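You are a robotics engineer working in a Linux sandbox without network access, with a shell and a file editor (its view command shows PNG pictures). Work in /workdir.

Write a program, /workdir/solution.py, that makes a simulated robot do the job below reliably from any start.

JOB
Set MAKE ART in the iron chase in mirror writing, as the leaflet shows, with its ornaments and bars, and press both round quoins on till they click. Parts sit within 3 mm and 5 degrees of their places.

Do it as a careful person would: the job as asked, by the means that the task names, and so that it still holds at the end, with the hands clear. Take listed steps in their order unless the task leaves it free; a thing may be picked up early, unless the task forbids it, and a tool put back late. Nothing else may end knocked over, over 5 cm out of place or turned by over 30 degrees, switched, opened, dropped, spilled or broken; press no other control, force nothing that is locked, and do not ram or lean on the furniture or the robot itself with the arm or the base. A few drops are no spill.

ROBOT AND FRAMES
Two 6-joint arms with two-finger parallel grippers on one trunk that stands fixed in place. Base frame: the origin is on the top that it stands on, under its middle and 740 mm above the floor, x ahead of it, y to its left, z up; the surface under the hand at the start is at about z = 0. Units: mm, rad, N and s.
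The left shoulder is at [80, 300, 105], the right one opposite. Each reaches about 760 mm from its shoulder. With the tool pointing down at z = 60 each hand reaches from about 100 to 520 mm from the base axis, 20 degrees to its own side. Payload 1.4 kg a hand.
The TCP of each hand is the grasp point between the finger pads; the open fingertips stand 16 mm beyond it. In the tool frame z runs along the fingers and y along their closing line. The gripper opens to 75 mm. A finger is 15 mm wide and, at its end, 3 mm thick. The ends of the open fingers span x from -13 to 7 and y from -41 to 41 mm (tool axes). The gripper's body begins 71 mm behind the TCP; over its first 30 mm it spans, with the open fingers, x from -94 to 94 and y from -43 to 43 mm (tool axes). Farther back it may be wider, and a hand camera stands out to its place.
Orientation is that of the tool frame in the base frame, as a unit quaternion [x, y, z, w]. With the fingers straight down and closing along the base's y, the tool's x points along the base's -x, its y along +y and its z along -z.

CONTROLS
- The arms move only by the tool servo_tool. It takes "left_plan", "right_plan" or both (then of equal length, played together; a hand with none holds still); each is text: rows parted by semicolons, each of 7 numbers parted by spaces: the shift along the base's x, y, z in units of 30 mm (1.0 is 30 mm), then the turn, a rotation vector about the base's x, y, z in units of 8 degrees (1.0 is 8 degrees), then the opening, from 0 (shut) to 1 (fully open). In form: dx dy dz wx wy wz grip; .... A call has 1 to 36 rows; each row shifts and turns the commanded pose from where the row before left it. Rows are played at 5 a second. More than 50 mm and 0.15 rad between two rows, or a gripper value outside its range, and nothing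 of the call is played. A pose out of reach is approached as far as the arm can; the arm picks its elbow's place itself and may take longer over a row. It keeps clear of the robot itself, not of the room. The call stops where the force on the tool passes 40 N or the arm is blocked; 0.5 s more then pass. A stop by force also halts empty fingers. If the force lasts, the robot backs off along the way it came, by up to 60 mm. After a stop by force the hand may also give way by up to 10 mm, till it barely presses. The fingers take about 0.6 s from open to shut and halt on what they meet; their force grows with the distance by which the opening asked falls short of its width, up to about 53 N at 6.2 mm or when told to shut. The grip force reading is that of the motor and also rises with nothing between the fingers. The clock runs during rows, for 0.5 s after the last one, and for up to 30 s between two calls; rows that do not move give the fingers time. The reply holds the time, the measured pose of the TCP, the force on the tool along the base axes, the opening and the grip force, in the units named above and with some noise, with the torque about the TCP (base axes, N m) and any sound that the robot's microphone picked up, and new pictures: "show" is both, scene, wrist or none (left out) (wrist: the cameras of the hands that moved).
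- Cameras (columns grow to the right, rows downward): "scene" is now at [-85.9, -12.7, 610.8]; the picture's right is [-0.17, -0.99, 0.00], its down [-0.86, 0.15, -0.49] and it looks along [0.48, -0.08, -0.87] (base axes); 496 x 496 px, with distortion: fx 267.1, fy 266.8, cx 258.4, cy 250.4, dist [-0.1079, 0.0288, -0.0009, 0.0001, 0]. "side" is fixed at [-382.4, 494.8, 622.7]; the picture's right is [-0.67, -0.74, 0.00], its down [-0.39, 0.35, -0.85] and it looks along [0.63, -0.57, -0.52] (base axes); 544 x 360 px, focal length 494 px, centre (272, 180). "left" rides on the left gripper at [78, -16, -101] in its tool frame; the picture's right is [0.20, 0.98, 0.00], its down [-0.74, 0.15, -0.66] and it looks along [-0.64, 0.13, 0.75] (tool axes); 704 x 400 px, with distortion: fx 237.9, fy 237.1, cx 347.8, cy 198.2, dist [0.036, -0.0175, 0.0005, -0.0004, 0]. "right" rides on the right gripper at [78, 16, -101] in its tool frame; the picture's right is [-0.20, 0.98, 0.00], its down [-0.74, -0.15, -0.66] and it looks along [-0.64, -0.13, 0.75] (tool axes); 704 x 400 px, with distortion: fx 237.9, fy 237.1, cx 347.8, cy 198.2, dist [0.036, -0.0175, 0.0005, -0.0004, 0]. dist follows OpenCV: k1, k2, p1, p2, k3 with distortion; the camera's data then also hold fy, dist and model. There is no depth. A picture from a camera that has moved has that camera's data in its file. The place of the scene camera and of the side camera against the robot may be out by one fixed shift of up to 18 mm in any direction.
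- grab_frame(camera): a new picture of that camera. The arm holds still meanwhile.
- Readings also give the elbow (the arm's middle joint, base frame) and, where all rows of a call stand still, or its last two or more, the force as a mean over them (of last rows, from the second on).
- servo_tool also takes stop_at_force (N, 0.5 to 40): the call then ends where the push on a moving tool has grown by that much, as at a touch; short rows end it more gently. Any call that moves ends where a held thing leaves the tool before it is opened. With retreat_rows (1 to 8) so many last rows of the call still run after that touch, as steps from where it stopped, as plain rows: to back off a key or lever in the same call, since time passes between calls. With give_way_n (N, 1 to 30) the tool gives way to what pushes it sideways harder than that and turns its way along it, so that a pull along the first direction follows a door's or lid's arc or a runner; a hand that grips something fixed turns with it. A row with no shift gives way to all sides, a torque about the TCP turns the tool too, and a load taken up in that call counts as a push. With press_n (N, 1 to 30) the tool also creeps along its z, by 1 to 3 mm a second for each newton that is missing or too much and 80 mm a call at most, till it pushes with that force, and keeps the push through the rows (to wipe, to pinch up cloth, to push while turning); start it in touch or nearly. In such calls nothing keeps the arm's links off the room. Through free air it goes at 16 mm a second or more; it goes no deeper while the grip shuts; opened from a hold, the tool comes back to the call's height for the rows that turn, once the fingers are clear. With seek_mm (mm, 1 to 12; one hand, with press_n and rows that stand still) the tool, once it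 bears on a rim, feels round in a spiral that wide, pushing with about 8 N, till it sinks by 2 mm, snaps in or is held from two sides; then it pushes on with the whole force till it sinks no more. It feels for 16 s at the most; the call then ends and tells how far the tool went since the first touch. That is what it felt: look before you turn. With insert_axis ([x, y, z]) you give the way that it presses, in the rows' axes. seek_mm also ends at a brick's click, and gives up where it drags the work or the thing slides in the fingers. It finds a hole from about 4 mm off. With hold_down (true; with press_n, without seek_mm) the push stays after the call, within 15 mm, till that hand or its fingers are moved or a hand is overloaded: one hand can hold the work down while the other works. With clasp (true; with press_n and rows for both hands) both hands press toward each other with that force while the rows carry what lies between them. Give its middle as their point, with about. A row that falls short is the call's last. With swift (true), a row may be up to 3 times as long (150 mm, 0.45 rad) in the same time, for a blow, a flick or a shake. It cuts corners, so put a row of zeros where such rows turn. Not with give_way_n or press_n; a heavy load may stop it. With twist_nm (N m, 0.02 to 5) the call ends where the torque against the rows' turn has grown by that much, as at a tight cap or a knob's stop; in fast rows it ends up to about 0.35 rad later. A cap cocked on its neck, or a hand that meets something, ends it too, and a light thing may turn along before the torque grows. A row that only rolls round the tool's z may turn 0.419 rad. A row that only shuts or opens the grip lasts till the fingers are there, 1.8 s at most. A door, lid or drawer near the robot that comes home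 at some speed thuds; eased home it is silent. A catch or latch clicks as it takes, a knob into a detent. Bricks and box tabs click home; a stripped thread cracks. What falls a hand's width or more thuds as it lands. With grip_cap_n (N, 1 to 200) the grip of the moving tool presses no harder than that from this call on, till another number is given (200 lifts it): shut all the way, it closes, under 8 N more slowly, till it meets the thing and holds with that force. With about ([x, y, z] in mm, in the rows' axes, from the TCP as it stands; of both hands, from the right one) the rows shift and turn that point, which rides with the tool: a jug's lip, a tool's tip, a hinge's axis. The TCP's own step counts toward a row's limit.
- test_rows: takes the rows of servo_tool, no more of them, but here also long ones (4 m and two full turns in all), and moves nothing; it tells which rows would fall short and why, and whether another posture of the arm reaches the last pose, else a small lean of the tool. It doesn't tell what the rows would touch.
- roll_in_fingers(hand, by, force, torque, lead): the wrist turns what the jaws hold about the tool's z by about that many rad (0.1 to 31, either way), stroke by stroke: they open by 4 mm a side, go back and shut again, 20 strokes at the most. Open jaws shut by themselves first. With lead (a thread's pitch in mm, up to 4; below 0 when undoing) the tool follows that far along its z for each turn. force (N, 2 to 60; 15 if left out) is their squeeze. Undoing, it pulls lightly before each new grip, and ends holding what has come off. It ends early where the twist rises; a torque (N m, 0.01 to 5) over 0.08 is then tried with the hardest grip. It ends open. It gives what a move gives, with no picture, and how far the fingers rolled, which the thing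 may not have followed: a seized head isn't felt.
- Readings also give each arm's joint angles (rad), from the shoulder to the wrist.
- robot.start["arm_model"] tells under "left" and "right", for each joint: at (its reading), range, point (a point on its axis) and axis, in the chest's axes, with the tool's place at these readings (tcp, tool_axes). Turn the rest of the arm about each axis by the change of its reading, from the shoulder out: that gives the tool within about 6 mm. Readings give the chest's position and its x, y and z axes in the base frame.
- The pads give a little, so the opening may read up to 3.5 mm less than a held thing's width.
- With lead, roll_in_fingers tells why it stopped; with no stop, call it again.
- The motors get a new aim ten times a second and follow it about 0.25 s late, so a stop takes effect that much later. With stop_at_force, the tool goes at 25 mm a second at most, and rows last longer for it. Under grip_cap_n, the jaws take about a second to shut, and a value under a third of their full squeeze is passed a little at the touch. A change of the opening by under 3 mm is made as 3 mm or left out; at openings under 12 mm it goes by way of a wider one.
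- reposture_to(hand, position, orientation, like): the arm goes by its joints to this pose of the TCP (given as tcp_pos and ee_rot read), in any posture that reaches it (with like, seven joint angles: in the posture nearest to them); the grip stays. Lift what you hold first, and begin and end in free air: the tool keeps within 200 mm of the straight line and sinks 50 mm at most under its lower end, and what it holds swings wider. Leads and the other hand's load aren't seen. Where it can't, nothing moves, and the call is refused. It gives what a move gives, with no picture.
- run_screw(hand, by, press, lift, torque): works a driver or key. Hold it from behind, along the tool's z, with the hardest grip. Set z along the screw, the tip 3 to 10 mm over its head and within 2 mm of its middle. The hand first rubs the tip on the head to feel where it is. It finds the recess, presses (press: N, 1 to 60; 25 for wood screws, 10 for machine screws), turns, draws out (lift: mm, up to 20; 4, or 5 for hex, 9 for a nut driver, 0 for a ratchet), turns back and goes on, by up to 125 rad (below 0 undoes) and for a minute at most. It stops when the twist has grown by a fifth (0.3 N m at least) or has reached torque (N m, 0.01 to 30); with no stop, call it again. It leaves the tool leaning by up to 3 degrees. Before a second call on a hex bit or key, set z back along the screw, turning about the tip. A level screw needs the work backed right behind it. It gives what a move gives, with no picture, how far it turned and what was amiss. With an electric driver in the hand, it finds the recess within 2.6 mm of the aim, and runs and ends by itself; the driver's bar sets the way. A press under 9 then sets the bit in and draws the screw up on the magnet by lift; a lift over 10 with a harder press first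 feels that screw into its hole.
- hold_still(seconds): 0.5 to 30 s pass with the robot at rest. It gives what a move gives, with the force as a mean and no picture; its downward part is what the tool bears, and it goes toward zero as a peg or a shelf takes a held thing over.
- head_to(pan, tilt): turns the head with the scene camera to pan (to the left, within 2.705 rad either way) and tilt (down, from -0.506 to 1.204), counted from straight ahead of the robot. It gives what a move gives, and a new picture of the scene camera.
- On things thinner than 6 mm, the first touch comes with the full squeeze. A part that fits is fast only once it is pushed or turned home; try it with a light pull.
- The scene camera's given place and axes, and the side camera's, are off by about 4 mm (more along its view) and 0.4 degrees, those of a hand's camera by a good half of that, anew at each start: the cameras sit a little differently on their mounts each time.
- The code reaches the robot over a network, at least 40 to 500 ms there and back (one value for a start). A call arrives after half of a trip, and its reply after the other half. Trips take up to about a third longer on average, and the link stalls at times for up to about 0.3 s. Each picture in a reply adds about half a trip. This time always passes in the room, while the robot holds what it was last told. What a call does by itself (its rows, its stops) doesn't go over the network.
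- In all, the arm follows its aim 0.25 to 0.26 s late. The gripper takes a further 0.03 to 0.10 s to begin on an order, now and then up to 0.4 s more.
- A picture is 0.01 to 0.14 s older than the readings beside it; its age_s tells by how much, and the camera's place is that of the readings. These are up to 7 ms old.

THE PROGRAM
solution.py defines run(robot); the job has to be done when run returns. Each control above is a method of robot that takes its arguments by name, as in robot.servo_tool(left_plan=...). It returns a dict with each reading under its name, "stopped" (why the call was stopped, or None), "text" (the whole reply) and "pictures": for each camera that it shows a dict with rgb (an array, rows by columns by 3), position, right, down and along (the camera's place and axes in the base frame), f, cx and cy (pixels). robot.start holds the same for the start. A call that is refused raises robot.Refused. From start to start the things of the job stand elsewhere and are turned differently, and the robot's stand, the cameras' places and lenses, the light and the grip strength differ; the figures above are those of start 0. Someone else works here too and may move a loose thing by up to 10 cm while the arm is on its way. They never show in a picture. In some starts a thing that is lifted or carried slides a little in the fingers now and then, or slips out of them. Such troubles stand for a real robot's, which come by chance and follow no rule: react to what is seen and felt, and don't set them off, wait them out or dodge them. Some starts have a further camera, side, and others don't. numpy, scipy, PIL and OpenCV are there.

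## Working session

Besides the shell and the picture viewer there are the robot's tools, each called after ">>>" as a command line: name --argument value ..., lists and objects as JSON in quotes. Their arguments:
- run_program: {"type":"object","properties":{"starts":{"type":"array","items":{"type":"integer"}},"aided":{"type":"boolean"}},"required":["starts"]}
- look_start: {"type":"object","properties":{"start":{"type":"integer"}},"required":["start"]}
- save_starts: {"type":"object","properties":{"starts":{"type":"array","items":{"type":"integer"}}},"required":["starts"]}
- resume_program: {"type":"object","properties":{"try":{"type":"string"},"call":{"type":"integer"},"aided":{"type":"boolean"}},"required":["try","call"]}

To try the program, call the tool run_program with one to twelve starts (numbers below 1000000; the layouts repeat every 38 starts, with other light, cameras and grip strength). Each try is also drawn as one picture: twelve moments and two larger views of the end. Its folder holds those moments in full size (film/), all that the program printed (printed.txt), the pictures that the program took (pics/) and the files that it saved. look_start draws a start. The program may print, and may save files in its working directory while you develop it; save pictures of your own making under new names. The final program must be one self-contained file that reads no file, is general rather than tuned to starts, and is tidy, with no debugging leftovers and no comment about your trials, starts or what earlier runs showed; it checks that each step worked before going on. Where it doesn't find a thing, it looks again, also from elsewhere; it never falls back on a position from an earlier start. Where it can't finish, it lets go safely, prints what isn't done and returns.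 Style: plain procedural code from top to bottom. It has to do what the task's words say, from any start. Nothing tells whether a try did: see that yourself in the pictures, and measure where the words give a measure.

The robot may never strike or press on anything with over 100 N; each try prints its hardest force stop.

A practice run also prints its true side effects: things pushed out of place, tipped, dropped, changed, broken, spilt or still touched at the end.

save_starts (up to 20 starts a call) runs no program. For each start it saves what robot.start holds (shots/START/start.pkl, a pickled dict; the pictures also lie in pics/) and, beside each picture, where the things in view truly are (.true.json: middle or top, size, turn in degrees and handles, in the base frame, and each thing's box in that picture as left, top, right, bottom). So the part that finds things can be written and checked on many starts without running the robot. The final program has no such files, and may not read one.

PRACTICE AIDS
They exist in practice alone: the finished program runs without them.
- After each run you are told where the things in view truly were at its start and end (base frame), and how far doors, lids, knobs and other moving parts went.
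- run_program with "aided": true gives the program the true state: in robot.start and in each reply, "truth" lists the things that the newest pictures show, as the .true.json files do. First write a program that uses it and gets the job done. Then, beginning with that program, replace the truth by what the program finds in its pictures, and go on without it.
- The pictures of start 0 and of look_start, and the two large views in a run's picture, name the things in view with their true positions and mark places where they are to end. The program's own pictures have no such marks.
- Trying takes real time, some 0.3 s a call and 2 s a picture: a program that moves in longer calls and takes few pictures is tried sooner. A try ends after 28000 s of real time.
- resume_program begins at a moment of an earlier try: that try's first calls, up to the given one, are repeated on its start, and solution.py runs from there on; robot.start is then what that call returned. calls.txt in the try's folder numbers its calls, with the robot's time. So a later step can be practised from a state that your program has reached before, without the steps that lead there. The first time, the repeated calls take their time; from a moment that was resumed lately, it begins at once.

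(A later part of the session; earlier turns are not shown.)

```bash
cd /workdir && cat src/80_plan.py src/85_work.py
```

```text
# ---------------------------------------------------------------- choosing grips

HOVER = 34.   # how far over a grip or a place the hand stops to look
TIP_HEIGHT = {'long bar': 3.5, 'side bar': 3.5, 'quoin': 8.}   # of the fingertips over a part's underside; blocks: 7
SHUT = finger_points(0)


def grips_for(kind):
    """Ways to hold a part. pose is the tool's pose in the part's frame."""
    grips, count = [], 16 if kind == 'quoin' else 4 if kind in GLYPHS else 2
    for yaw in np.arange(count) * 2 * np.pi / count:
        length, width = SIZE[kind][:2] if abs(np.cos(yaw)) > .5 else SIZE[kind][1::-1]
        for lean in np.radians((0, 8, 16, 24, 32, 40, -10, -20, -30, -38)):
            places = (0, -22, 22, -34, 34, -46, 46) if length > 50 else (0,)
            if kind in GLYPHS and abs(lean) > .5:
                places = (0, np.sign(lean) * (8 - length / 2))
            for along in places:
                pose = flat(0, 0, yaw) @ tool((along, 0, 0), 0, lean) @ shift(1.5, 0, -8)
                pose = raised(pose, TIP_HEIGHT.get(kind, 7.) - apply(pose, SHUT)[:, 2].min())
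                cost = (lean / .3) ** 2 * (1 if lean > 0 else 2) + (3.5 * along / length) ** 2
                grips.append(Record(pose=pose, width=width, cost=cost))
    return grips


def turns_of(kind):
    """The turns about the upright that leave a part as it was."""
    count = 16 if kind == 'quoin' else 2 if kind in HALF_TURN_ALIKE else 1
    return [flat(0, 0, 2 * np.pi * k / count) for k in range(count)]


def strain(job, arm, poses):
    """A cost for working at each pose: nothing with room in all joints, and infinite out of reach."""
    poses = np.array(poses)
    room = np.minimum(*[joint_room(ik(arm.hand, raised(poses, up)) - job.belief[arm.slots]) for up in (0, HOVER)])
    foot = foot_room(arm.hand, poses)
    cost = 3 * np.maximum(0, 1 - room / .3) ** 2 + 10 * np.maximum(0, 1 - foot / 18) ** 2
    return np.where((room > .05) & (foot > -8), cost, np.inf)


def room_on_way_down(pose, balls, boxes):
    return clearance([raised(pose, up) for up in (0, 6, 14, HOVER)], balls, boxes)


def opening_for(job, arm, part, grip, pose):
    """The widest useful opening with which the hand gets down to a part at that pose, or None."""
    goal = pose @ grip.pose
    boxes = obstacles(job, arm, goal[:3, 3], part)
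    for extra, need in ((20, 6), (14, 4), (9, 2), (6, 1)):
        balls = hand_balls(arm.hand, grip.width + extra)
        if lowest(goal, balls[balls[:, 3] > 0]) > 6 and room_on_way_down(goal, balls, boxes) > need:
            return grip.width + extra
    return None


def drop_for(job, arm, part, in_hand, width, seat):
    """Where to set a part down, short of its seat, so that it and the fingers have room. Gives seat and room."""
    goal = job.chase @ seat @ inv(in_hand)
    boxes, hand = obstacles(job, arm, goal[:3, 3], part), hand_balls(arm.hand, width + 3)
    if part.kind == 'quoin':
        return seat, room_on_way_down(goal, hand, boxes)
    balls = np.vstack([hand, part_balls(part.kind, in_hand)])
    boxes = [b for b in boxes if clearance([goal], balls, [b]) < 25]
    offsets = np.array([(-x, -y, 0) for x in (4, 5.5, 7, 8.5, 10, 12, 15) for y in (4, 5.5, 7, 8.5, 10, 12, 15)])
    points = apply(goal, balls[:, :3]) + (offsets @ job.chase[:3, :3].T)[:, None]
    rooms = np.minimum(*[(distances(points + (0, 0, up), boxes) - balls[:, 3]).min(1) for up in (0, 9)])
    best = np.argmax(np.minimum(rooms, 4.5) + offsets.sum(1) / 10)
    return shift(*offsets[best]) @ seat, rooms[best]


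def ways_to_pick(job, part):
    """The grips with which the arms can take a part from where it lies, cheapest first."""
    ways, grips, pose = [], grips_for(part.kind), pose_of(job, part)
    for arm in job.arms.values():
        for number, cost in enumerate(strain(job, arm, [pose @ grip.pose for grip in grips])):
            grip = grips[number]
            opening = opening_for(job, arm, part, grip, pose) if cost < np.inf else None
            if opening:
                ways.append(Record(arm=arm, grip=grip, number=number, opening=opening, seat=None, spot=None,
                                   cost=cost + grip.cost + (20 - opening + grip.width) ** 2 / 60
                                   + .3 * (arm.hand != job.hand) + 4 * part.failed.count((arm.hand, number))))
    return sorted(ways, key=lambda way: way.cost)


def ways_to_set(job, part, seat):
    """The grips with which the arms can set a part in its seat, cheapest first."""
    ways, grips, rooms = [], grips_for(part.kind), {}
    for arm in job.arms.values():
        for turn in turns_of(part.kind):
            for number, cost in enumerate(strain(job, arm, [job.chase @ seat @ turn @ grip.pose for grip in grips])):
                grip = grips[number]
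                key = arm.hand, np.rint(100 * turn @ grip.pose).astype(int).tobytes()
                if cost < np.inf and key not in rooms:
                    rooms[key] = drop_for(job, arm, part, inv(grip.pose), grip.width, seat @ turn)[1]
                if cost < np.inf and rooms[key] > 1:
                    ways.append(Record(arm=arm, grip=grip, number=number, seat=seat @ turn,
                                       cost=cost + max(0, 3 - rooms[key])))
    return sorted(ways, key=lambda way: way.cost + way.grip.cost)


def free_spots(job, part):
    """Poses on the table with room round them for a part."""
    clear = cv2.erode(table_top(job).astype(np.uint8), np.ones((15, 15), np.uint8)) > 0
    points = GROUND[::3, ::3][(clear & job.bare)[::3, ::3]]
    points = points[(points[:, 0] > 100) & (points[:, 0] < 500) & (np.abs(points[:, 1]) < 480)]
    spots = np.array([flat(x, y, yaw) for x, y, _ in points for yaw in np.arange(12) * np.pi / 6]).reshape(-1, 4, 4)
    along = np.array([(k * (SIZE[part.kind][0] - 14) / 4, 0, 5, 1) for k in range(-2, 3)])
    points = np.einsum('pij,nj->pni', spots, along)[..., :3]
    return spots[distances(points, obstacles(job, without=part) + job.tins).min(1) > 48]


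def plan_relay(job, part, picks, sets):
    """The cheapest way to lay a part on the table so that a second grip takes it to its seat, or None."""
    spots = free_spots(job, part)
    if not (len(spots) and picks and sets):
        return None
    picks, sets = picks[:16], sets[:16 * len(turns_of(part.kind)):len(turns_of(part.kind))]
    first = np.array([way.cost + strain(job, way.arm, spots @ way.grip.pose) for way in picks])
    second = np.array([way.cost + way.grip.cost + strain(job, way.arm, spots @ way.grip.pose) for way in sets])
    carried = sum(np.linalg.norm(spots[:, :2, 3] - T[:2, 3], axis=1) for T in (pose_of(job, part), job.chase))
    costs = first.min(0) + second.min(0) + carried / 500
    for k in np.argsort(costs)[:min(200, np.isfinite(costs).sum())]:
        ways = picks[first[:, k].argmin()], sets[second[:, k].argmin()]
        if all(opening_for(job, way.arm, part, way.grip, spots[k]) == way.grip.width + 20 for way in ways):
            return Record(**dict(vars(ways[0]), spot=spots[k], cost=costs[k] + 2.5))
    return None


def plan_for(job, part, seat):
    """The cheapest way to get a part to its seat, with one grip or by way of the table, or None."""
    picks, sets = ways_to_pick(job, part), ways_to_set(job, part, seat)
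    taking = {(way.arm.hand, way.number): way for way in picks}
    plans = [Record(**dict(vars(pick), seat=way.seat, cost=pick.cost + way.cost))
             for way in sets for pick in [taking.get((way.arm.hand, way.number))] if pick]
    if not plans or min(plan.cost for plan in plans) > 3.5 and not part.relayed:
        plans.append(plan_relay(job, part, picks, sets))
    return min(filter(None, plans), key=lambda plan: plan.cost, default=None)


def plan_push(job, part, axis, gap):
    """An arm and a pose of its shut fingers behind a part, for pushing it along the chase's x (0) or y (1)."""
    way = np.eye(3)[axis]
    size = np.array(SIZE[part.kind], float)
    own = int(abs(part.seat[axis, 1]) > .7)
    inward = np.sign(part.seat[axis, own]) * np.eye(3)[own]
    top, options = FLOOR + size[2], []
    for yaw, cost in ((90, 0), (-90, 0), (180, .5), (120, 1), (-120, 1), (150, 1.5), (-150, 1.5), (65, 2), (-65, 2)):
        for lean in (0, .15, .3, .45, -.2):
            for side in (0, .15, -.15, .3, -.3):
                pose = tool((0, 0, 0), axis * np.pi / 2 + np.radians(yaw), lean, side)
                pose = raised(pose, top - 10 - apply(pose, SHUT)[:, 2].min())
                points = apply(pose, SHUT)
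                front = (points @ way)[points[:, 2] < top + .5].max()
                tip = points[points[:, 2] < top - 7]
                if front - (tip @ way).max() > 3.5:
                    continue
                touch = tip.mean(0) * (1 - way) * (1, 1, 0) + front * way
                for along in (0, 17, -17, 27, -27) if size[1 - own] > 50 else (0,):
                    face = apply(part.seat, np.eye(3)[1 - own] * along - inward * size[own] / 2) * (1, 1, 0)
                    options.append((cost + (lean / .25) ** 2 + (side / .15) ** 2 + abs(along) / 30,
                                    shift(*(face - touch)) @ pose))
    ranked = []
    for arm in job.arms.values():
        costs = sum(strain(job, arm, [job.chase @ shift(*(way * by)) @ pose for _, pose in options])
                    for by in (-5, gap + 6))
        ranked += [(cost + more / 2 + 1.5 * (arm.hand != job.hand), arm, pose)
                   for (cost, pose), more in zip(options, costs) if more < np.inf]
    for _, arm, pose in sorted(ranked, key=lambda option: option[0]):
        balls, boxes = hand_balls(arm.hand, 0), obstacles(job, arm, pose_of(job, part)[:3, 3], part)
        if room_on_way_down(job.chase @ shift(*(way * -5)) @ pose, balls, boxes) > 2.5 and \
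                clearance([job.chase @ shift(*(way * gap)) @ pose], balls, boxes) > 1:
            return arm, pose
    return None, None


# ---------------------------------------------------------------- picking, placing and pushing

def seat_of(number):
    return flat(*PLACES[number][1:], FLOOR)


def go(job, arm, goal):
    rise(job, arm)
    if not travel(job, arm, goal):
        raise Setback('the %s hand did not get through' % arm.hand)


def let_go(job, arm, opening):
    """Opens the fingers, which also ends a push, and lifts the hand off."""
    part, arm.load = arm.load, None
    part.held = False
    set_opening(job, arm, opening)
    rise(job, arm, 38)


def pick(job, part, plan):
    """Grips a part, lifts it and measures how it sits between the fingers."""
    arm, grip = use(job, plan.arm.hand), plan.grip
    part.failed.append((arm.hand, plan.number))
    rise(job, arm)
    set_opening(job, arm, plan.opening)
    go(job, arm, raised(part.pose @ grip.pose, HOVER))
    for within in (4., 2., 2.):
        before = part.pose
        view = look(job, arm)
        if not see_loose(job, view, part, within):
            lose(job, part, before)
        if part.kind == 'quoin':
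            part.pose = part.pose @ flat(0, 0, yaw_of(inv(part.pose) @ before))
        goal = part.pose @ grip.pose
        if miss(job, arm, raised(goal, HOVER)) < 8:
            break
        settle(job, arm, raised(goal, HOVER), 2.)
    note_parts(job, view, part)
    if room_on_way_down(goal, balls_of(arm), obstacles(job, arm, goal[:3, 3], part)) < -1:
        raise Setback('something lies beside the %s' % part.kind)
    if not (settle(job, arm, raised(goal, 20), 2.) and settle(job, arm, goal, 1.8)):
        job.lost_at = part.pose[:3, 3]
        raise Setback('the fingers met something beside the %s' % part.kind)
    part.in_hand, part.width = inv(tool_pose(job, arm)) @ part.pose, grip.width
    part.in_hand[1, 3] = inv(grip.pose)[1, 3]
    set_opening(job, arm, 0)
    if abs(arm.opening + 1.5 - grip.width) > 3.5:
        set_opening(job, arm, plan.opening)
        lose(job, part, part.pose)
    arm.load, part.held = part, True
    settle(job, arm, raised(goal, HOVER + 6), 4.)
    see_held(job, look(job, arm), part)


def lay_down(job, arm, spot):
    """Lays what the hand holds on the table."""
    part = arm.load
    go(job, arm, raised(spot @ inv(part.in_hand), HOVER))
    view = look(job, arm)
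    see_held(job, view, part)
    note_parts(job, view)
    goal = spot @ inv(part.in_hand)
    if clearance([goal], balls_of(arm), obstacles(job, arm)) < 1:
        raise Setback('something lies where the %s was to go' % part.kind)
    settle(job, arm, raised(goal, 10), 2.)
    glide(job, arm, raised(goal, -4), 4)
    part.pose, part.relayed = levelled(tool_pose(job, arm) @ part.in_hand), True
    let_go(job, arm, part.width + 16)


def aim_at(job, arm, seat):
    """Looks at the chase and at what the hand holds. Gives the tool's pose with the part at that seat."""
    view = look(job, arm)
    if not see_chase(job, view):
        chase_may_have_moved(job, 6.)
        if not see_chase(job, view):
            job.chase_lost = True
            raise Setback('lost sight of the chase')
    see_held(job, view, arm.load)
    return job.chase @ seat @ inv(arm.load.in_hand)


def set_in(job, arm, seat):
    """Lowers a block or bar into the chase short of its seat, and slides it there as far as the fingers allow."""
    part = arm.load
    drop, _ = drop_for(job, arm, part, part.in_hand, part.width, seat)
    go(job, arm, raised(job.chase @ drop @ inv(part.in_hand), HOVER))
    for _ in range(3):
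        settle(job, arm, raised(aim_at(job, arm, drop), 26), 1.5)
        goal = aim_at(job, arm, drop)
        if settle(job, arm, raised(goal, 14), 1.8, 2) and settle(job, arm, raised(goal, 3), 2., 2):
            break
        settle(job, arm, raised(goal, HOVER), 4.)
    else:
        raise Setback('the %s does not go down into the chase' % part.kind)
    short = (seat - drop)[:3, 3]
    balls, boxes = hand_balls(arm.hand, part.width + 3), obstacles(job, arm, goal[:3, 3])
    for way in np.array([(1, 1, 0), (1, 0, 0), (0, 1, 0), (0, 0, 0)]):
        end = job.chase @ shift(*(way * (short + 2))) @ drop @ inv(part.in_hand)
        if clearance([end], balls, boxes) > .8:
            break
    for over, height in ((4, 3), (2, -1)) if way.any() else ((0, -1),):
        glide(job, arm, job.chase @ shift(*(way * (short + over) + (0, 0, height))) @ drop @ inv(part.in_hand), 4)
    part.seat = shift(*(way * short)) @ drop
    let_go(job, arm, part.width + 4)


def measure(job, part):
    """Measures a part in the chase. One that doesn't lie flat there counts as loose again."""
    arm = job.arms[job.hand]
    set_opening(job, arm, 75)
    for attempt, within in enumerate((2.5, 4., 6.)):
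        point = pose_of(job, part)[:3, 3]
        view = look_at(job, arm, point, height=70, turn=attempt - 1.5) if attempt or arm.parked else look(job, arm)
        if view is not None and see_chase(job, view) and see_seated(job, view, part, within):
            return
    lose(job, part, pose_of(job, part))


def push(job, part, axis, gap):
    """Pushes a part with the shut fingers along the chase's x (0) or y (1) till it bears."""
    arm, pose = plan_push(job, part, axis, gap)
    if arm is None:
        raise Setback('no room to push the %s' % part.kind)
    way = np.eye(3)[axis]
    rise(job, use(job, arm.hand))
    arm.asked = 0.
    go(job, arm, raised(job.chase @ shift(*(way * -5)) @ pose, 26))
    see_chase(job, look(job, arm))
    start = job.chase @ shift(*(way * -5)) @ pose
    if settle(job, arm, raised(start, 14), 1.5) and settle(job, arm, start, 1.8, 2):
        glide(job, arm, job.chase @ shift(*(way * (gap + 6))) @ pose, 4)
        glide(job, arm, job.chase @ shift(*(way * (gap - 6))) @ pose)
        part.seat, part.pushes = shift(*(way * gap)) @ part.seat, part.pushes + [axis]
    rise(job, arm, 38)
    chase_may_have_moved(job, 1.)


def offset_of(part):
    """How far a part is short of its place along the chase's x and y, and how far it is turned."""
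    seat = seat_of(part.place)
    return seat[:2, 3] - part.seat[:2, 3], wrap(yaw_of(inv(seat) @ part.seat), 2 * np.pi / len(turns_of(part.kind)))


def tighten(job, part):
    """Pushes a part till it lies against its neighbours."""
    for attempt in range(7):
        measure(job, part)
        gaps, skew = offset_of(part)
        trace('say', job, 'gaps', part.kind, gaps, np.degrees(skew))  #D
        play = gaps + abs(skew) * np.abs(part.seat[:2, :2]) [::-1] @ SIZE[part.kind][:2] / 4
        crosswise = int(part.kind == 'long bar')
        if part.kind not in GLYPHS and crosswise not in part.pushes and play.max() < 2:
            play[crosswise] = 3
        if play.max() < min(1.1 + .3 * attempt, 2.4) and abs(skew) < .06:
            part.seat, part.done = seat_of(part.place), True
            return
        push(job, part, int(play.argmax()), max(0., gaps[play.argmax()]))
    raise GiveUp('the %s does not go into its place' % part.kind)


def height_in_chase(job, arm):
    return (inv(job.chase) @ tool_pose(job, arm) @ arm.load.in_hand)[2, 3] - FLOOR


def press_down(job, arm, force):
    """Presses straight down. Tells whether a click was heard."""
    reply = send(job, arm, [], still=20, press_n=force, insert_axis=[0, 0, -1])
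    arm.aim = arm.q
    return clicked(reply)


def clicked(reply):
    return any(word in line for line in reply['text'].split('\n') if line.startswith('heard')
               for word in ('snap', 'click'))


def set_quoin(job, arm, seat):
    """Lowers a quoin past the bar onto its pin and presses it on."""
    part = arm.load
    to_bar = np.array([1., 0, 0] if seat[0, 3] < -50 else [0, 1., 0])
    along = np.cross(to_bar, (0, 0, 1))
    go(job, arm, raised(job.chase @ seat @ inv(part.in_hand), HOVER))
    for aside in (0, 0, 2, -2, 3.5, -3.5):
        over = shift(*(aside * along - 1.3 * to_bar)) @ seat
        settle(job, arm, raised(aim_at(job, arm, over), 25), 1.2)
        settle(job, arm, raised(aim_at(job, arm, over), 17), .9)
        for step in ((0, 0, 8), 3 * to_bar + (0, 0, 2), 3 * to_bar + 4 * along, 3 * to_bar - 4 * along, -2 * to_bar):
            glide(job, arm, job.chase @ shift(*step) @ over @ inv(part.in_hand), 2.5)
            trace('say', job, 'quoin', (inv(job.chase) @ tool_pose(job, arm) @ part.in_hand - seat)[:3, 3])  #D
            if height_in_chase(job, arm) < 8.3 and step[2] < 8:
                part.done, part.seat = press_down(job, arm, 30), seat
                let_go(job, arm, part.width + 10)
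                return
        settle(job, arm, raised(job.chase @ over @ inv(part.in_hand), HOVER), 4.)
    raise Setback('the quoin does not go onto its pin')


def press_quoin(job, part):
    """Presses on top of a quoin that hasn't clicked yet, with the shut fingers."""
    raise GiveUp('a quoin did not click')
```

```bash
cd /workdir && cat src/90_run.py dev/hooks.py dev/main.py dev/lib.py dev/g1.py dev/g2.py; ls runs
```

```text
# ---------------------------------------------------------------- the job

def get_bearings(job):
    """Folds the arms in, finds the leaflet and the chase, and learns the arms' errors."""
    if job.furniture: return  #D
    for arm in job.arms.values():
        find_mount(job, arm)
        glide(job, arm, folded(arm, arm.q[0]), 20)
    views = survey(job, lambda job, views: find_chase(job, views) and find_leaflet(job, views))
    sights = [(view, job.chase) for view in views]
    for hand in sorted(HANDS, key=lambda hand: -np.linalg.norm(BASE[hand] - job.chase[:3, 3])):
        sights += calibrate(job, hand)
    signs = [pin_signs(view, chase) for view, chase in sights]
    trace('say', job, 'pins', np.array(signs), 'belief', job.belief[:12] * 1e3, job.belief[12:])  #D
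    if sum(signs) < 0:
        job.belief[CHASE] += (0, 0, np.pi)
        job.chase = job.chase @ flat(0, 0, np.pi)
    for view in views:
        view.pose = camera_pose(view, job.belief)
    find_leaflet(job, views)


def fetch(job, number):
    """Takes a part to the place with that number, or on the table to where a second grip can."""
    kind = PLACES[number][0]
    if not loose_parts(job, kind):
        search_table(job)
    plans = [(part, plan_for(job, part, seat_of(number))) for part in loose_parts(job, kind)]
    if not any(plan for _, plan in plans):
        raise GiveUp('no %s is within reach' % kind)
    part, plan = min(((part, plan) for part, plan in plans if plan), key=lambda pair: pair[1].cost)
    trace('say', job, 'PLAN', kind, plan.arm.hand, plan.grip.cost, plan.grip.width, plan.opening, plan.cost, None if plan.spot is None else plan.spot[:2, 3])  #D
    pick(job, part, plan)
    if plan.spot is not None:
        lay_down(job, plan.arm, plan.spot)
    else:
        (set_quoin if kind == 'quoin' else set_in)(job, plan.arm, plan.seat)
        part.place = number


def recover(job):
    """Frees the hand and looks where the trouble was."""
    arm = job.arms[job.hand]
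    rise(job, arm)
    if job.chase_lost:
        find_chase_again(job)
    if arm.load is not None:
        lay_down(job, arm, levelled(arm.load.pose))
    set_opening(job, arm, 75)
    if job.lost_at is not None:
        view, job.lost_at = look_at(job, arm, job.lost_at), None
        if view is not None:
            note_parts(job, view)


def open_places(job):
    return [number for number in range(len(PLACES)) if not any(part.place == number and part.done for part in job.parts)]


def set_form(job):
    """Fills the places in the leaflet's order."""
    setbacks, shaken = 0, False
    while open_places(job):
        number = open_places(job)[0]
        trace('state', job, number, PLACES[number][0])  #D
        part = next((part for part in job.parts if part.place == number), None)
        try:
            if shaken:
                shaken = False
                recover(job)
            elif part is None:
                fetch(job, number)
            elif part.kind == 'quoin':
                press_quoin(job, part)
            else:
                tighten(job, part)
        except Setback as trouble:
            print('Trying again:', trouble)
            trace('say', job, 'SETBACK', trouble)  #D
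            setbacks, shaken = setbacks + 1, True
            if setbacks > 20:
                raise GiveUp(trouble)


def new_job(robot):
    return Record(robot=robot, arms={hand: new_arm(hand, robot.start) for hand in HANDS}, hand='left',
                  belief=np.zeros(21), doubt=np.diag(FIRST_DOUBT ** 2), chase=np.eye(4), parts=[], furniture=[],
                  tins=[], bare=np.zeros(GROUND.shape[:2], bool), lost_at=None, chase_lost=False)


def run(robot):
    robot = Spy(robot)  #D
    job = new_job(robot)
    job = resumed(job)  #D
    try:
        get_bearings(job)
        set_form(job)
    except GiveUp as trouble:
        print('Not done:', trouble)
    trace('state', job, 'end')  #D
    for arm in job.arms.values():
        park(job, arm)

import pickle, time
np.set_printoptions(suppress=True, linewidth=220, precision=2)
DEV = Record(log=open('trace.txt', 'w'), calls=0, pics=0, views=[], last=None, truth=None, t0=time.time(), t=0)
def say(*a):
    print('[%d %.0fs]' % (DEV.calls, DEV.t), *[round(x, 2) if isinstance(x, float) else x for x in a], file=DEV.log); DEV.log.flush()
class Spy:
    def __init__(self, robot): self.r = robot; self.start = robot.start; self.Refused = robot.Refused
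    def __getattr__(self, name):
        def call(**k):
            reply = getattr(self.r, name)(**k); DEV.calls += 1; DEV.t = reply.get('t', DEV.t); DEV.last = reply
            DEV.pics += len(reply.get('pictures') or {})
            if reply.get('truth'): DEV.truth = reply['truth']
            extra = [l for l in reply['text'].split('\n') if not l.startswith(('t:', 'taken', 'stops so far', 'left_', 'right_', 'chest', 'head pan', 'left joints allow', 'right joints allow'))]
            if extra: say('TEXT', name, extra)
            return reply
        return call
def trace(what, job, *a):
    if what == 'send':
        arm, r = a; h = arm.hand
        say('  send', h, tool_pose(job, arm)[:3, 3], 'lag', (1e3 * (arm.aim - arm.q)).round(0), 'F', r.get(h + '_mean force'), 'open', r[h + '_opening'], r[h + '_grip_force'])
    elif what == 'settle': say(' settle', a[1], a[2])
    elif what == 'travel': say(' travel', a[0].hand, a[1], a[2], len(a[3]))
    elif what == 'look':
        a[1].call = DEV.pics; say(' look #%d' % DEV.pics, a[0].hand if a[0] else 'scene')
    elif what == 'fit':
        view, kind, fit, doubt = a
        say(' fit', kind, 'share', fit.share, fit.count, 'd', fit.twist * [1, 1, 1, 1e3, 1e3, 1e3], 'sd', np.sqrt(np.diag(fit.doubt)) * [1, 1, 1, 1e3, 1e3, 1e3], 'at', fit.pose[:3, 3], np.degrees(yaw_of(fit.pose)))
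        DEV.views.append(dict(call=view.call, kind=kind, K=view.K, dist=view.dist, cam=view.pose, pose=fit.pose, share=fit.share, hand=view.arm.hand if view.arm else 'scene'))
    elif what == 'state':
        pickle.dump({k: v for k, v in vars(job).items() if k != 'robot'}, open('state_%04d.pkl' % DEV.calls, 'wb')); say('STATE', *a)
        pickle.dump(DEV.views, open('views.pkl', 'wb')); open('npics.txt', 'w').write(str(DEV.pics))
    else: say(*a)
NAMES = {'letter %s block' % k.lower(): k for k in 'MAKERT'}
NAMES.update({'diamond ornament block': 'diamond', 'tree ornament block': 'tree', 'long spacing bar': 'long bar', 'side bar': 'side bar', 'round quoin': 'quoin'})
def true_pose(t): return flat(t['centre'][0], t['centre'][1], np.radians(t['yaw']))
def load_job(robot, path, more=0):
    job = Record(robot=robot, **pickle.load(open(path, 'rb'))); DEV.calls = int(path[-8:-4]) + more
    return job
RESUME = None
def resumed(job):
    return load_job(job.robot, RESUME) if RESUME else job
import pickle,time,glob,sys,json,os
exec(''.join(open(f).read() for f in sorted(glob.glob('/workdir/src/*.py'))))
np.set_printoptions(suppress=True,linewidth=220,precision=2)
def trace(*a): pass
def pic(run,k): return sorted([f for f in glob.glob(f'/workdir/runs/{run}/pics/*.png') if not os.path.basename(f).startswith('000_')],key=lambda f:int(os.path.basename(f).split('_')[0]))[k-1-int(open(f'/workdir/runs/{run}/npics.txt').read())]
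def load_view(run,rec):
    f=pic(run,rec['call'])
    rgb=cv2.imread(f)[:,:,::-1].astype(np.float32)
    return Record(pose=rec['cam'],K=rec['K'],dist=rec['dist'],rgb=rgb,free=np.ones(rgb.shape[:2],np.uint8))
def draw(view,items,s=2):
    im=cv2.resize(view.rgb[:,:,::-1].astype(np.uint8),None,fx=s,fy=s,interpolation=cv2.INTER_CUBIC)
    for kind,pose in items:
        T=inv(view.pose)@pose;E=edges_of(kind,inv(T)[:3,3])
        for p in pixels(view,apply(T,E[:,:3])): cv2.circle(im,tuple(np.rint((p+.5)*s-.5).astype(int).tolist()),1,(0,255,0),-1)
    return im
def show(run,calls,s=2,out='/workdir/v/a.png',cols=1,crop=None):
    V=pickle.load(open(f'/workdir/runs/{run}/views.pkl','rb'));ims=[]
    for c in calls:
        R=[r for r in V if r['call']==c]
        if R: im=draw(load_view(run,R[-1]),[(r['kind'],r['pose']) for r in R],s)
        else: im=cv2.resize(cv2.imread(pic(run,c)),None,fx=s,fy=s,interpolation=cv2.INTER_CUBIC)
        if crop: im=im[int(crop[1]*s):int(crop[3]*s),int(crop[0]*s):int(crop[2]*s)]
        ims.append(cv2.putText(np.ascontiguousarray(im),str(c),(5,22),0,.7,(0,0,255),2))
    H=max(i.shape[0] for i in ims);W=max(i.shape[1] for i in ims)
    ims=[cv2.copyMakeBorder(i,0,H-i.shape[0],0,W-i.shape[1],0) for i in ims]
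    while len(ims)%cols: ims.append(ims[0]*0)
    cv2.imwrite(out,np.vstack([np.hstack(ims[i:i+cols]) for i in range(0,len(ims),cols)]))
def resumed(job): return job
def tq(job):
    ch = [true_pose(t) for t in DEV.truth if 'chase' in t['name']]
    if ch: DEV.chase = ch[0]
    qs = [(apply(inv(DEV.chase), t['centre']) - (*DEV.pin, 15), t['tilt']) for t in DEV.truth if 'quoin' in t['name']]
    return min(qs, key=lambda q: np.linalg.norm(q[0])) if qs else None
def rel(job, arm, seat): return apply(inv(job.chase), (tool_pose(job, arm) @ arm.load.in_hand)[:3, 3]) - seat[:3, 3]
def run(robot):
    robot = Spy(robot); job = load_job(robot, '/workdir/runs/018_start29/state_0574.pkl')
    arm = job.arms['right']; print('check', arm.q - read_joints('right', robot.start))
    number = 12; DEV.pin = PINS[0]
    part, plan = min(((p, plan_for(job, p, seat_of(number))) for p in loose_parts(job, 'quoin')), key=lambda x: x[1].cost)
    pick(job, part, plan); seat = plan.seat
    go(job, arm, raised(job.chase @ seat @ inv(part.in_hand), HOVER))
    for off in ((0, 0), (0, 0), (-2, 0), (-2, 0), (-4, 0), (2, 0), (-2, 2), (-2, -2), (-2, 4), (-2, -4), (-2, 6), (-2, -6)):
        over = shift(*off, 0) @ seat
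        goal = aim_at(job, arm, over); a = rel(job, arm, seat); ta = tq(job)
        settle(job, arm, raised(goal, 18), 1.5); b = rel(job, arm, seat)
        r = glide(job, arm, raised(goal, 4), 3); c = rel(job, arm, seat)
        look(job, arm)
        print(off, 'hover', a, ta, 'pre', b, 'end', c, tq(job), 'F', r['right_mean force'])
        settle(job, arm, raised(goal, 27), 3)
def resumed(job): return job
def run(robot):
    robot = Spy(robot); job = load_job(robot, '/workdir/runs/018_start29/state_0574.pkl')
    arm, left = job.arms['right'], job.arms['left']
    for k, (pin, turn) in enumerate(((0, -.3), (1, .6))):
        set_opening(job, arm, 75)
        v = look_at(job, arm, apply(job.chase, (*PINS[pin], 5)), height=60, turn=turn, ahead=.15); see_chase(job, v)
        cv2.imwrite('pin%d.png' % k, v.rgb[:, :, ::-1])
    part, plan = min(((p, plan_for(job, p, seat_of(12))) for p in loose_parts(job, 'quoin')), key=lambda x: x[1].cost)
    pick(job, part, plan)
    glide(job, arm, tool((300, -150, 130), 0, .3), 20)
    glide(job, arm, tool((330, -60, 150), 0, 0, 1.35), 20)
    glide(job, left, tool((380, 200, 130), 0, .3), 20)
    glide(job, left, tool((400, 20, 130), 0, 0, -1.35), 20)
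    for k, p in enumerate(((400, -20, 120), (400, -55, 120))):
        glide(job, left, tool(p, 0, 0, -1.35), 10)
        cv2.imwrite('q%d.png' % k, look(job, left).rgb[:, :, ::-1])
    glide(job, left, tool((400, 20, 130), 0, 0, -1.35), 20)
    glide(job, arm, tool((310, -30, 160), 0, 0, 0), 20)
    for k, p in enumerate(((400, -10, 115), (400, -40, 105))):
        glide(job, left, tool(p, 0, 0, -1.35), 10)
        cv2.imwrite('q%d.png' % (k + 2), look(job, left).rgb[:, :, ::-1])
003_start18
004_start2
005_start18
005_start2
005_start9
006_start18
007_start2
007_start26
007_start29
008_start29
009_start29
010_start29
011_start29
012_start29
013_start29
014_start29
015_start29
016_start26
016_start29
017_start29
018_start29
019_start29
020_start29
```

```bash
cd /workdir && ls runs/020_start29 && python3 -c "
import cv2,numpy as np
ims=[cv2.imread('runs/020_start29/%s.png'%n) for n in ('q0','q1','q2','q3','pin0','pin1')]
cv2.imwrite('v/a.png',np.vstack([np.hstack(ims[i:i+2]) for i in (0,2,4)]))"
```

```text
calls.txt
film
film.png
pics
pin0.png
pin1.png
printed.txt
q0.png
q1.png
q2.png
q3.png
solution.py
trace.txt
```

View /workdir/v/a.png

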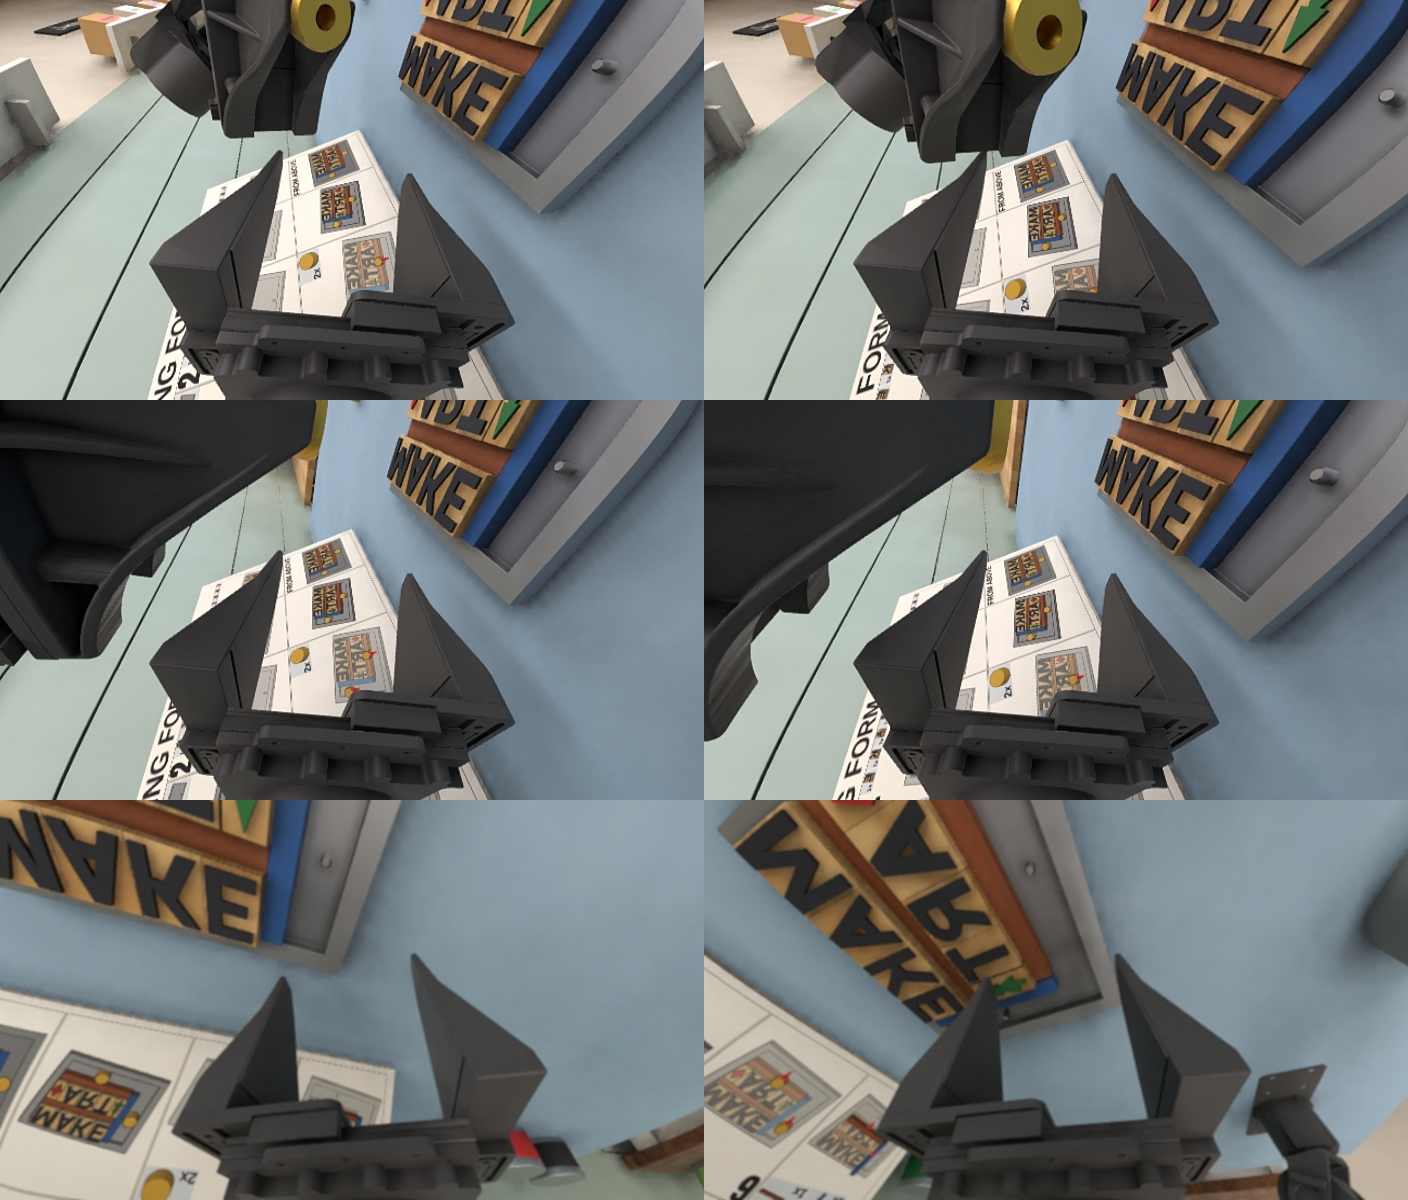

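```bash
cd /workdir && awk -F'[][ ]' '$2>=590' runs/018_start29/trace.txt | cut -c1-230 | grep -v ' fit ' | head -90
```

```text
[590 1143s]   send right [317.24 -16.1   43.31] lag [ -6. -16. -20.   4.  -9.   0.] F [-0.3, 0.46, -2.64] open 24.4 53.8
[590 1143s]  settle [6.82 4.78 3.91 3.26] 0.9
[591 1145s]   send right [316.73 -16.76  40.1 ] lag [ -8.  21.  18. -28.  -9.  10.] F [0.14, 1.48, 6.03] open 24.4 54.2
[591 1145s] quoin [ 1.06 -2.49 11.73]
[592 1147s]   send right [316.82 -17.2   39.81] lag [-11.  33.  28. -36.  -7.  11.] F [2.04, 4.84, 9.93] open 24.4 54.0
[592 1147s] quoin [ 1.32 -2.22 11.45]
[593 1150s]   send right [316.3  -17.34  39.57] lag [ -0.  44.  20. -21.   5.  10.] F [2.6, 4.32, 11.59] open 24.4 54.0
[593 1150s] quoin [ 1.33 -2.3  11.24]
[594 1152s]   send right [317.54 -17.04  40.83] lag [-12.  44.  -7. -35.   0.  15.] F [-4.85, -2.92, 4.9] open 24.4 53.6
[594 1152s] quoin [ 0.91 -1.57 12.48]
[595 1154s]   send right [317.52 -14.72  40.89] lag [  3.  44.  -7. -30.  -4.  -2.] F [-2.88, -3.81, 4.14] open 24.4 53.9
[595 1154s] quoin [-1.27 -1.33 12.53]
[596 1156s]   send right [318.3  -15.22  59.21] lag [ -5.  16. -20.  13.   7.   5.] F [-3.62, -3.51, -2.22] open 24.4 54.6
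[596 1156s]  settle [21.53  3.34] 4.0
[597 1157s]   send right [318.34 -15.16  59.21] lag [ -5.  16. -20.  12.   7.   5.] F [-3.07, -2.9, -1.88] open 24.4 54.1
[597 1157s]  look #134 right
[598 1159s]   send right [317.49 -16.78  49.05] lag [ 8. 14. -6.  3. -9.  1.] F [1.08, 1.14, 1.12] open 24.4 54.2
[599 1160s]   send right [317.18 -15.95  49.15] lag [  6.  14. -27.  17.  -7.  -6.] F [0.03, -0.94, -0.55] open 24.4 54.3
[600 1162s]   send right [316.65 -16.28  49.23] lag [  6.  14. -35.  19.  -7.  -7.] F [-2.49, -4.15, -2.05] open 24.4 54.1
[600 1162s]  settle [6.09 4.87 4.48 4.71] 1.2
[601 1163s]   send right [316.66 -16.17  49.43] lag [  6.  14. -34.  19.  -7.  -7.] F [-1.81, -3.28, -1.78] open 24.4 53.9
[601 1163s]  look #135 right
[602 1164s]   send right [316.67 -17.06  42.2 ] lag [ -3.  19. -10.   4.  -9.  -4.] F [-0.87, -0.22, 0.93] open 24.4 54.5
[603 1166s]   send right [317.14 -16.82  42.79] lag [  6.  16. -22.   7. -10.  -4.] F [-3.39, -4.69, -1.74] open 24.4 54.1
[604 1167s]   send right [317.34 -16.33  42.89] lag [  6.  15. -27.   8.  -8.  -3.] F [-1.26, -2.3, -1.36] open 24.4 54.0
[604 1167s]  settle [4.91 4.74 4.03 3.57] 0.9
[605 1169s]   send right [317.64 -16.46  39.88] lag [  4.  24.  12. -19.  -3.   9.] F [2.63, 3.93, 7.41] open 24.4 54.0
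[605 1169s] quoin [ 0.93 -1.15 11.52]
[606 1171s]   send right [316.96 -16.5   39.2 ] lag [-10.  27.  38. -42.   9.  10.] F [1.69, 5.66, 11.84] open 24.4 54.0
[606 1171s] quoin [ 0.89 -1.89 10.84]
[607 1174s]   send right [316.08 -16.5   40.42] lag [  3.  18.  13. -12.  14.  -5.] F [3.86, 4.3, 6.46] open 24.4 54.2
[607 1174s] quoin [ 0.39 -2.27 12.11]
[608 1176s]   send right [317.41 -16.81  40.82] lag [-14.  48. -14. -15.   4.  13.] F [-4.53, -2.64, 5.46] open 24.4 54.0
[608 1176s] quoin [ 0.84 -1.34 12.48]
[609 1179s]   send right [317.38 -15.99  40.57] lag [  5.  47. -14. -28.  -1.  -6.] F [-2.0, -2.7, 4.87] open 24.4 53.7
[609 1179s] quoin [ 0.24 -1.21 12.23]
[610 1180s]   send right [319.16 -14.6   58.42] lag [ -2.   8. -12.   9.   4.   2.] F [-3.17, -3.01, -2.17] open 24.4 54.0
[610 1180s]  settle [21.89  3.96] 4.0
[611 1181s]   send right [319.26 -14.6   58.52] lag [ -2.   7. -11.   8.   4.   2.] F [-2.57, -2.74, -1.59] open 24.4 54.3
[611 1181s]  look #136 right
[612 1183s]   send right [315.72 -16.36  49.58] lag [  6. -18.   2.  -3.  -6.  -5.] F [4.44, 4.53, -0.21] open 24.4 54.0
[613 1184s]   send right [315.51 -13.98  52.91] lag [  5. -18.  -8.   3.   3.  -4.] F [-0.14, -1.31, -2.62] open 24.4 54.1
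[613 1184s]  settle [6.11 4.2  0.92] 1.2
[614 1185s]   send right [315.51 -13.98  53.01] lag [  5. -18.  -8.   2.   3.  -4.] F [0.18, -0.52, -2.38] open 24.4 54.3
[614 1185s]  look #137 right
[615 1187s]   send right [313.56 -16.34  42.24] lag [ 3. 19. -8. -0. -9. -2.] F [0.35, 0.13, 0.69] open 24.4 53.6
[616 1189s]   send right [314.78 -15.61  42.53] lag [ -7.  16. -20.   7.  -9.   0.] F [-4.28, -4.82, -2.21] open 24.4 53.4
[617 1190s]   send right [316.88 -13.82  43.44] lag [ -6.  10. -11.   5.  -9.  -4.] F [-2.02, -1.42, -0.82] open 24.4 54.1
[617 1190s]  settle [8.38 4.51 3.22 1.4 ] 0.9
[618 1192s]   send right [316.46 -15.65  38.47] lag [ -4.  11.  22. -23.  -7.  -5.] F [1.99, 3.61, 5.91] open 24.4 54.4
[618 1192s] quoin [ 0.07 -2.31 10.75]
[619 1194s]   send right [316.43 -16.19  38.37] lag [ -7.   7.  17. -16.  -8.   9.] F [2.19, 4.98, 4.32] open 24.4 53.9
[619 1194s] quoin [ 0.2  -2.05 10.67]
[620 1197s]   send right [315.51 -16.13  37.62] lag [  1.  36.  21. -14.   7.  -8.] F [2.08, 3.29, 8.75] open 24.4 54.4
[620 1197s] quoin [ 0.23 -2.63  9.93]
[621 1199s]   send right [316.74 -15.75  38.75] lag [-14.  36.  -1. -21.   5.   8.] F [-3.15, -1.11, 4.36] open 24.4 53.5
[621 1199s] quoin [-0.15 -1.93 11.04]
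[622 1201s]   send right [316.32 -14.81  38.91] lag [  4.  41.   0. -26.   2.  -3.] F [-1.89, -2.78, 4.47] open 24.4 54.3
[622 1201s] quoin [-0.94 -2.09 11.2 ]
[623 1203s]   send right [316.3  -14.94  60.19] lag [ -4. -13. -19.  11.   6.   3.] F [-0.64, 0.1, -2.91] open 24.4 53.6
[623 1203s]  settle [22.81  1.68] 4.0
[624 1204s]   send right [316.35 -14.87  60.39] lag [ -4. -13. -18.  11.   6.   3.] F [-0.32, -0.61, -2.42] open 24.4 54.2
[624 1204s]  look #138 right
[625 1206s]   send right [318.58 -18.05  51.82] lag [ -3.  17.   0. -11.  -8.   3.] F [-1.22, -0.88, 0.12] open 24.4 54.3
[626 1207s]   send right [319.97 -16.3   50.42] lag [  6.  16. -23.  -2.  -7.  -7.] F [-2.93, -4.04, -1.7] open 24.4 54.3
[627 1209s]   send right [320.37 -15.81  50.92] lag [  7.  16. -26.  13.  -7.  -7.] F [-2.87, -4.61, -1.94] open 24.4 54.5
[627 1209s]  settle [8.53 4.14 3.02 2.29] 1.2
[628 1210s]   send right [320.17 -15.51  51.12] lag [  6.  15. -25.  12.  -7.  -6.] F [-2.32, -3.56, -1.58] open 24.4 54.7
[628 1210s]  look #139 right
[629 1211s]   send right [319.84 -15.68  43.36] lag [ 6. 10.  6. -7. -8. -6.] F [0.01, -0.81, 0.54] open 24.4 54.3
[630 1213s]   send right [321.06 -14.11  44.14] lag [  5. -18. -13.  -3.  -6.  -5.] F [-0.92, -2.14, -2.54] open 24.4 54.3
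[631 1214s]   send right [321.13 -13.75  46.08] lag [  5. -14. -12.  10.  -6.  -5.] F [1.09, 0.54, -1.73] open 24.4 54.1
[631 1214s]  settle [5.58 2.95 1.56 0.79] 0.9
[632 1216s]   send right [319.96 -15.    40.49] lag [ -6.  22.  14. -16.  -6.  -4.] F [-1.59, 0.35, 3.98] open 24.4 54.4
[632 1216s] quoin [-0.71  1.   11.83]
[633 1218s]   send right [319.96 -15.59  39.38] lag [-10.  36.  25. -24.  -5.   7.] F [0.92, 5.12, 9.46] open 24.4 53.7
[633 1218s] quoin [-0.27  1.14 10.72]
[634 1221s]   send right [319.48 -15.95  39.19] lag [  5.  40.  25. -18.  12.  -9.] F [1.48, 2.26, 10.17] open 24.4 53.8
[634 1221s] quoin [-0.1   0.86 10.56]
[635 1223s]   send right [320.61 -15.84  40.62] lag [-10.  40.  -4. -35.  -3.  10.] F [-5.6, -3.76, 4.13] open 24.4 54.0
[635 1223s] quoin [-0.23  1.56 11.97]
[636 1225s]   send right [320.18 -15.64  40.55] lag [  6.  41.   1. -31.  -3.  -2.] F [-2.4, -3.04, 5.23] open 24.4 53.8
[636 1225s] quoin [-0.1   1.38 11.9 ]
[637 1227s]   send right [321.77 -15.52  56.78] lag [ -1.   8. -18.  14.   6.  -0.] F [-3.42, -3.25, -2.05] open 24.4 53.8
[638 1228s]   send right [321.37 -15.02  59.3 ] lag [  7. -20. -19.  15.   4.  -8.] F [1.58, 1.25, -2.66] open 24.4 53.7
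[638 1228s]  settle [22.16  6.06  3.45] 4.0
[639 1229s]   send right [321.37 -14.91  59.51] lag [  7. -20. -18.  15.   4.  -8.] F [0.93, 0.51, -2.25] open 24.4 54.2
[639 1229s]  look #140 right
[640 1231s]   send right [314.6 -15.5  50.1] lag [  7. -18.   6.  -3.   2.  -7.] F [3.61, 3.86, 0.06] open 24.4 53.6
[641 1233s]   send right [314.79 -15.4   51.39] lag [  6. -16. -17.  10.  -8.  -6.] F [1.75, 1.6, -1.96] open 24.4 53.6
```

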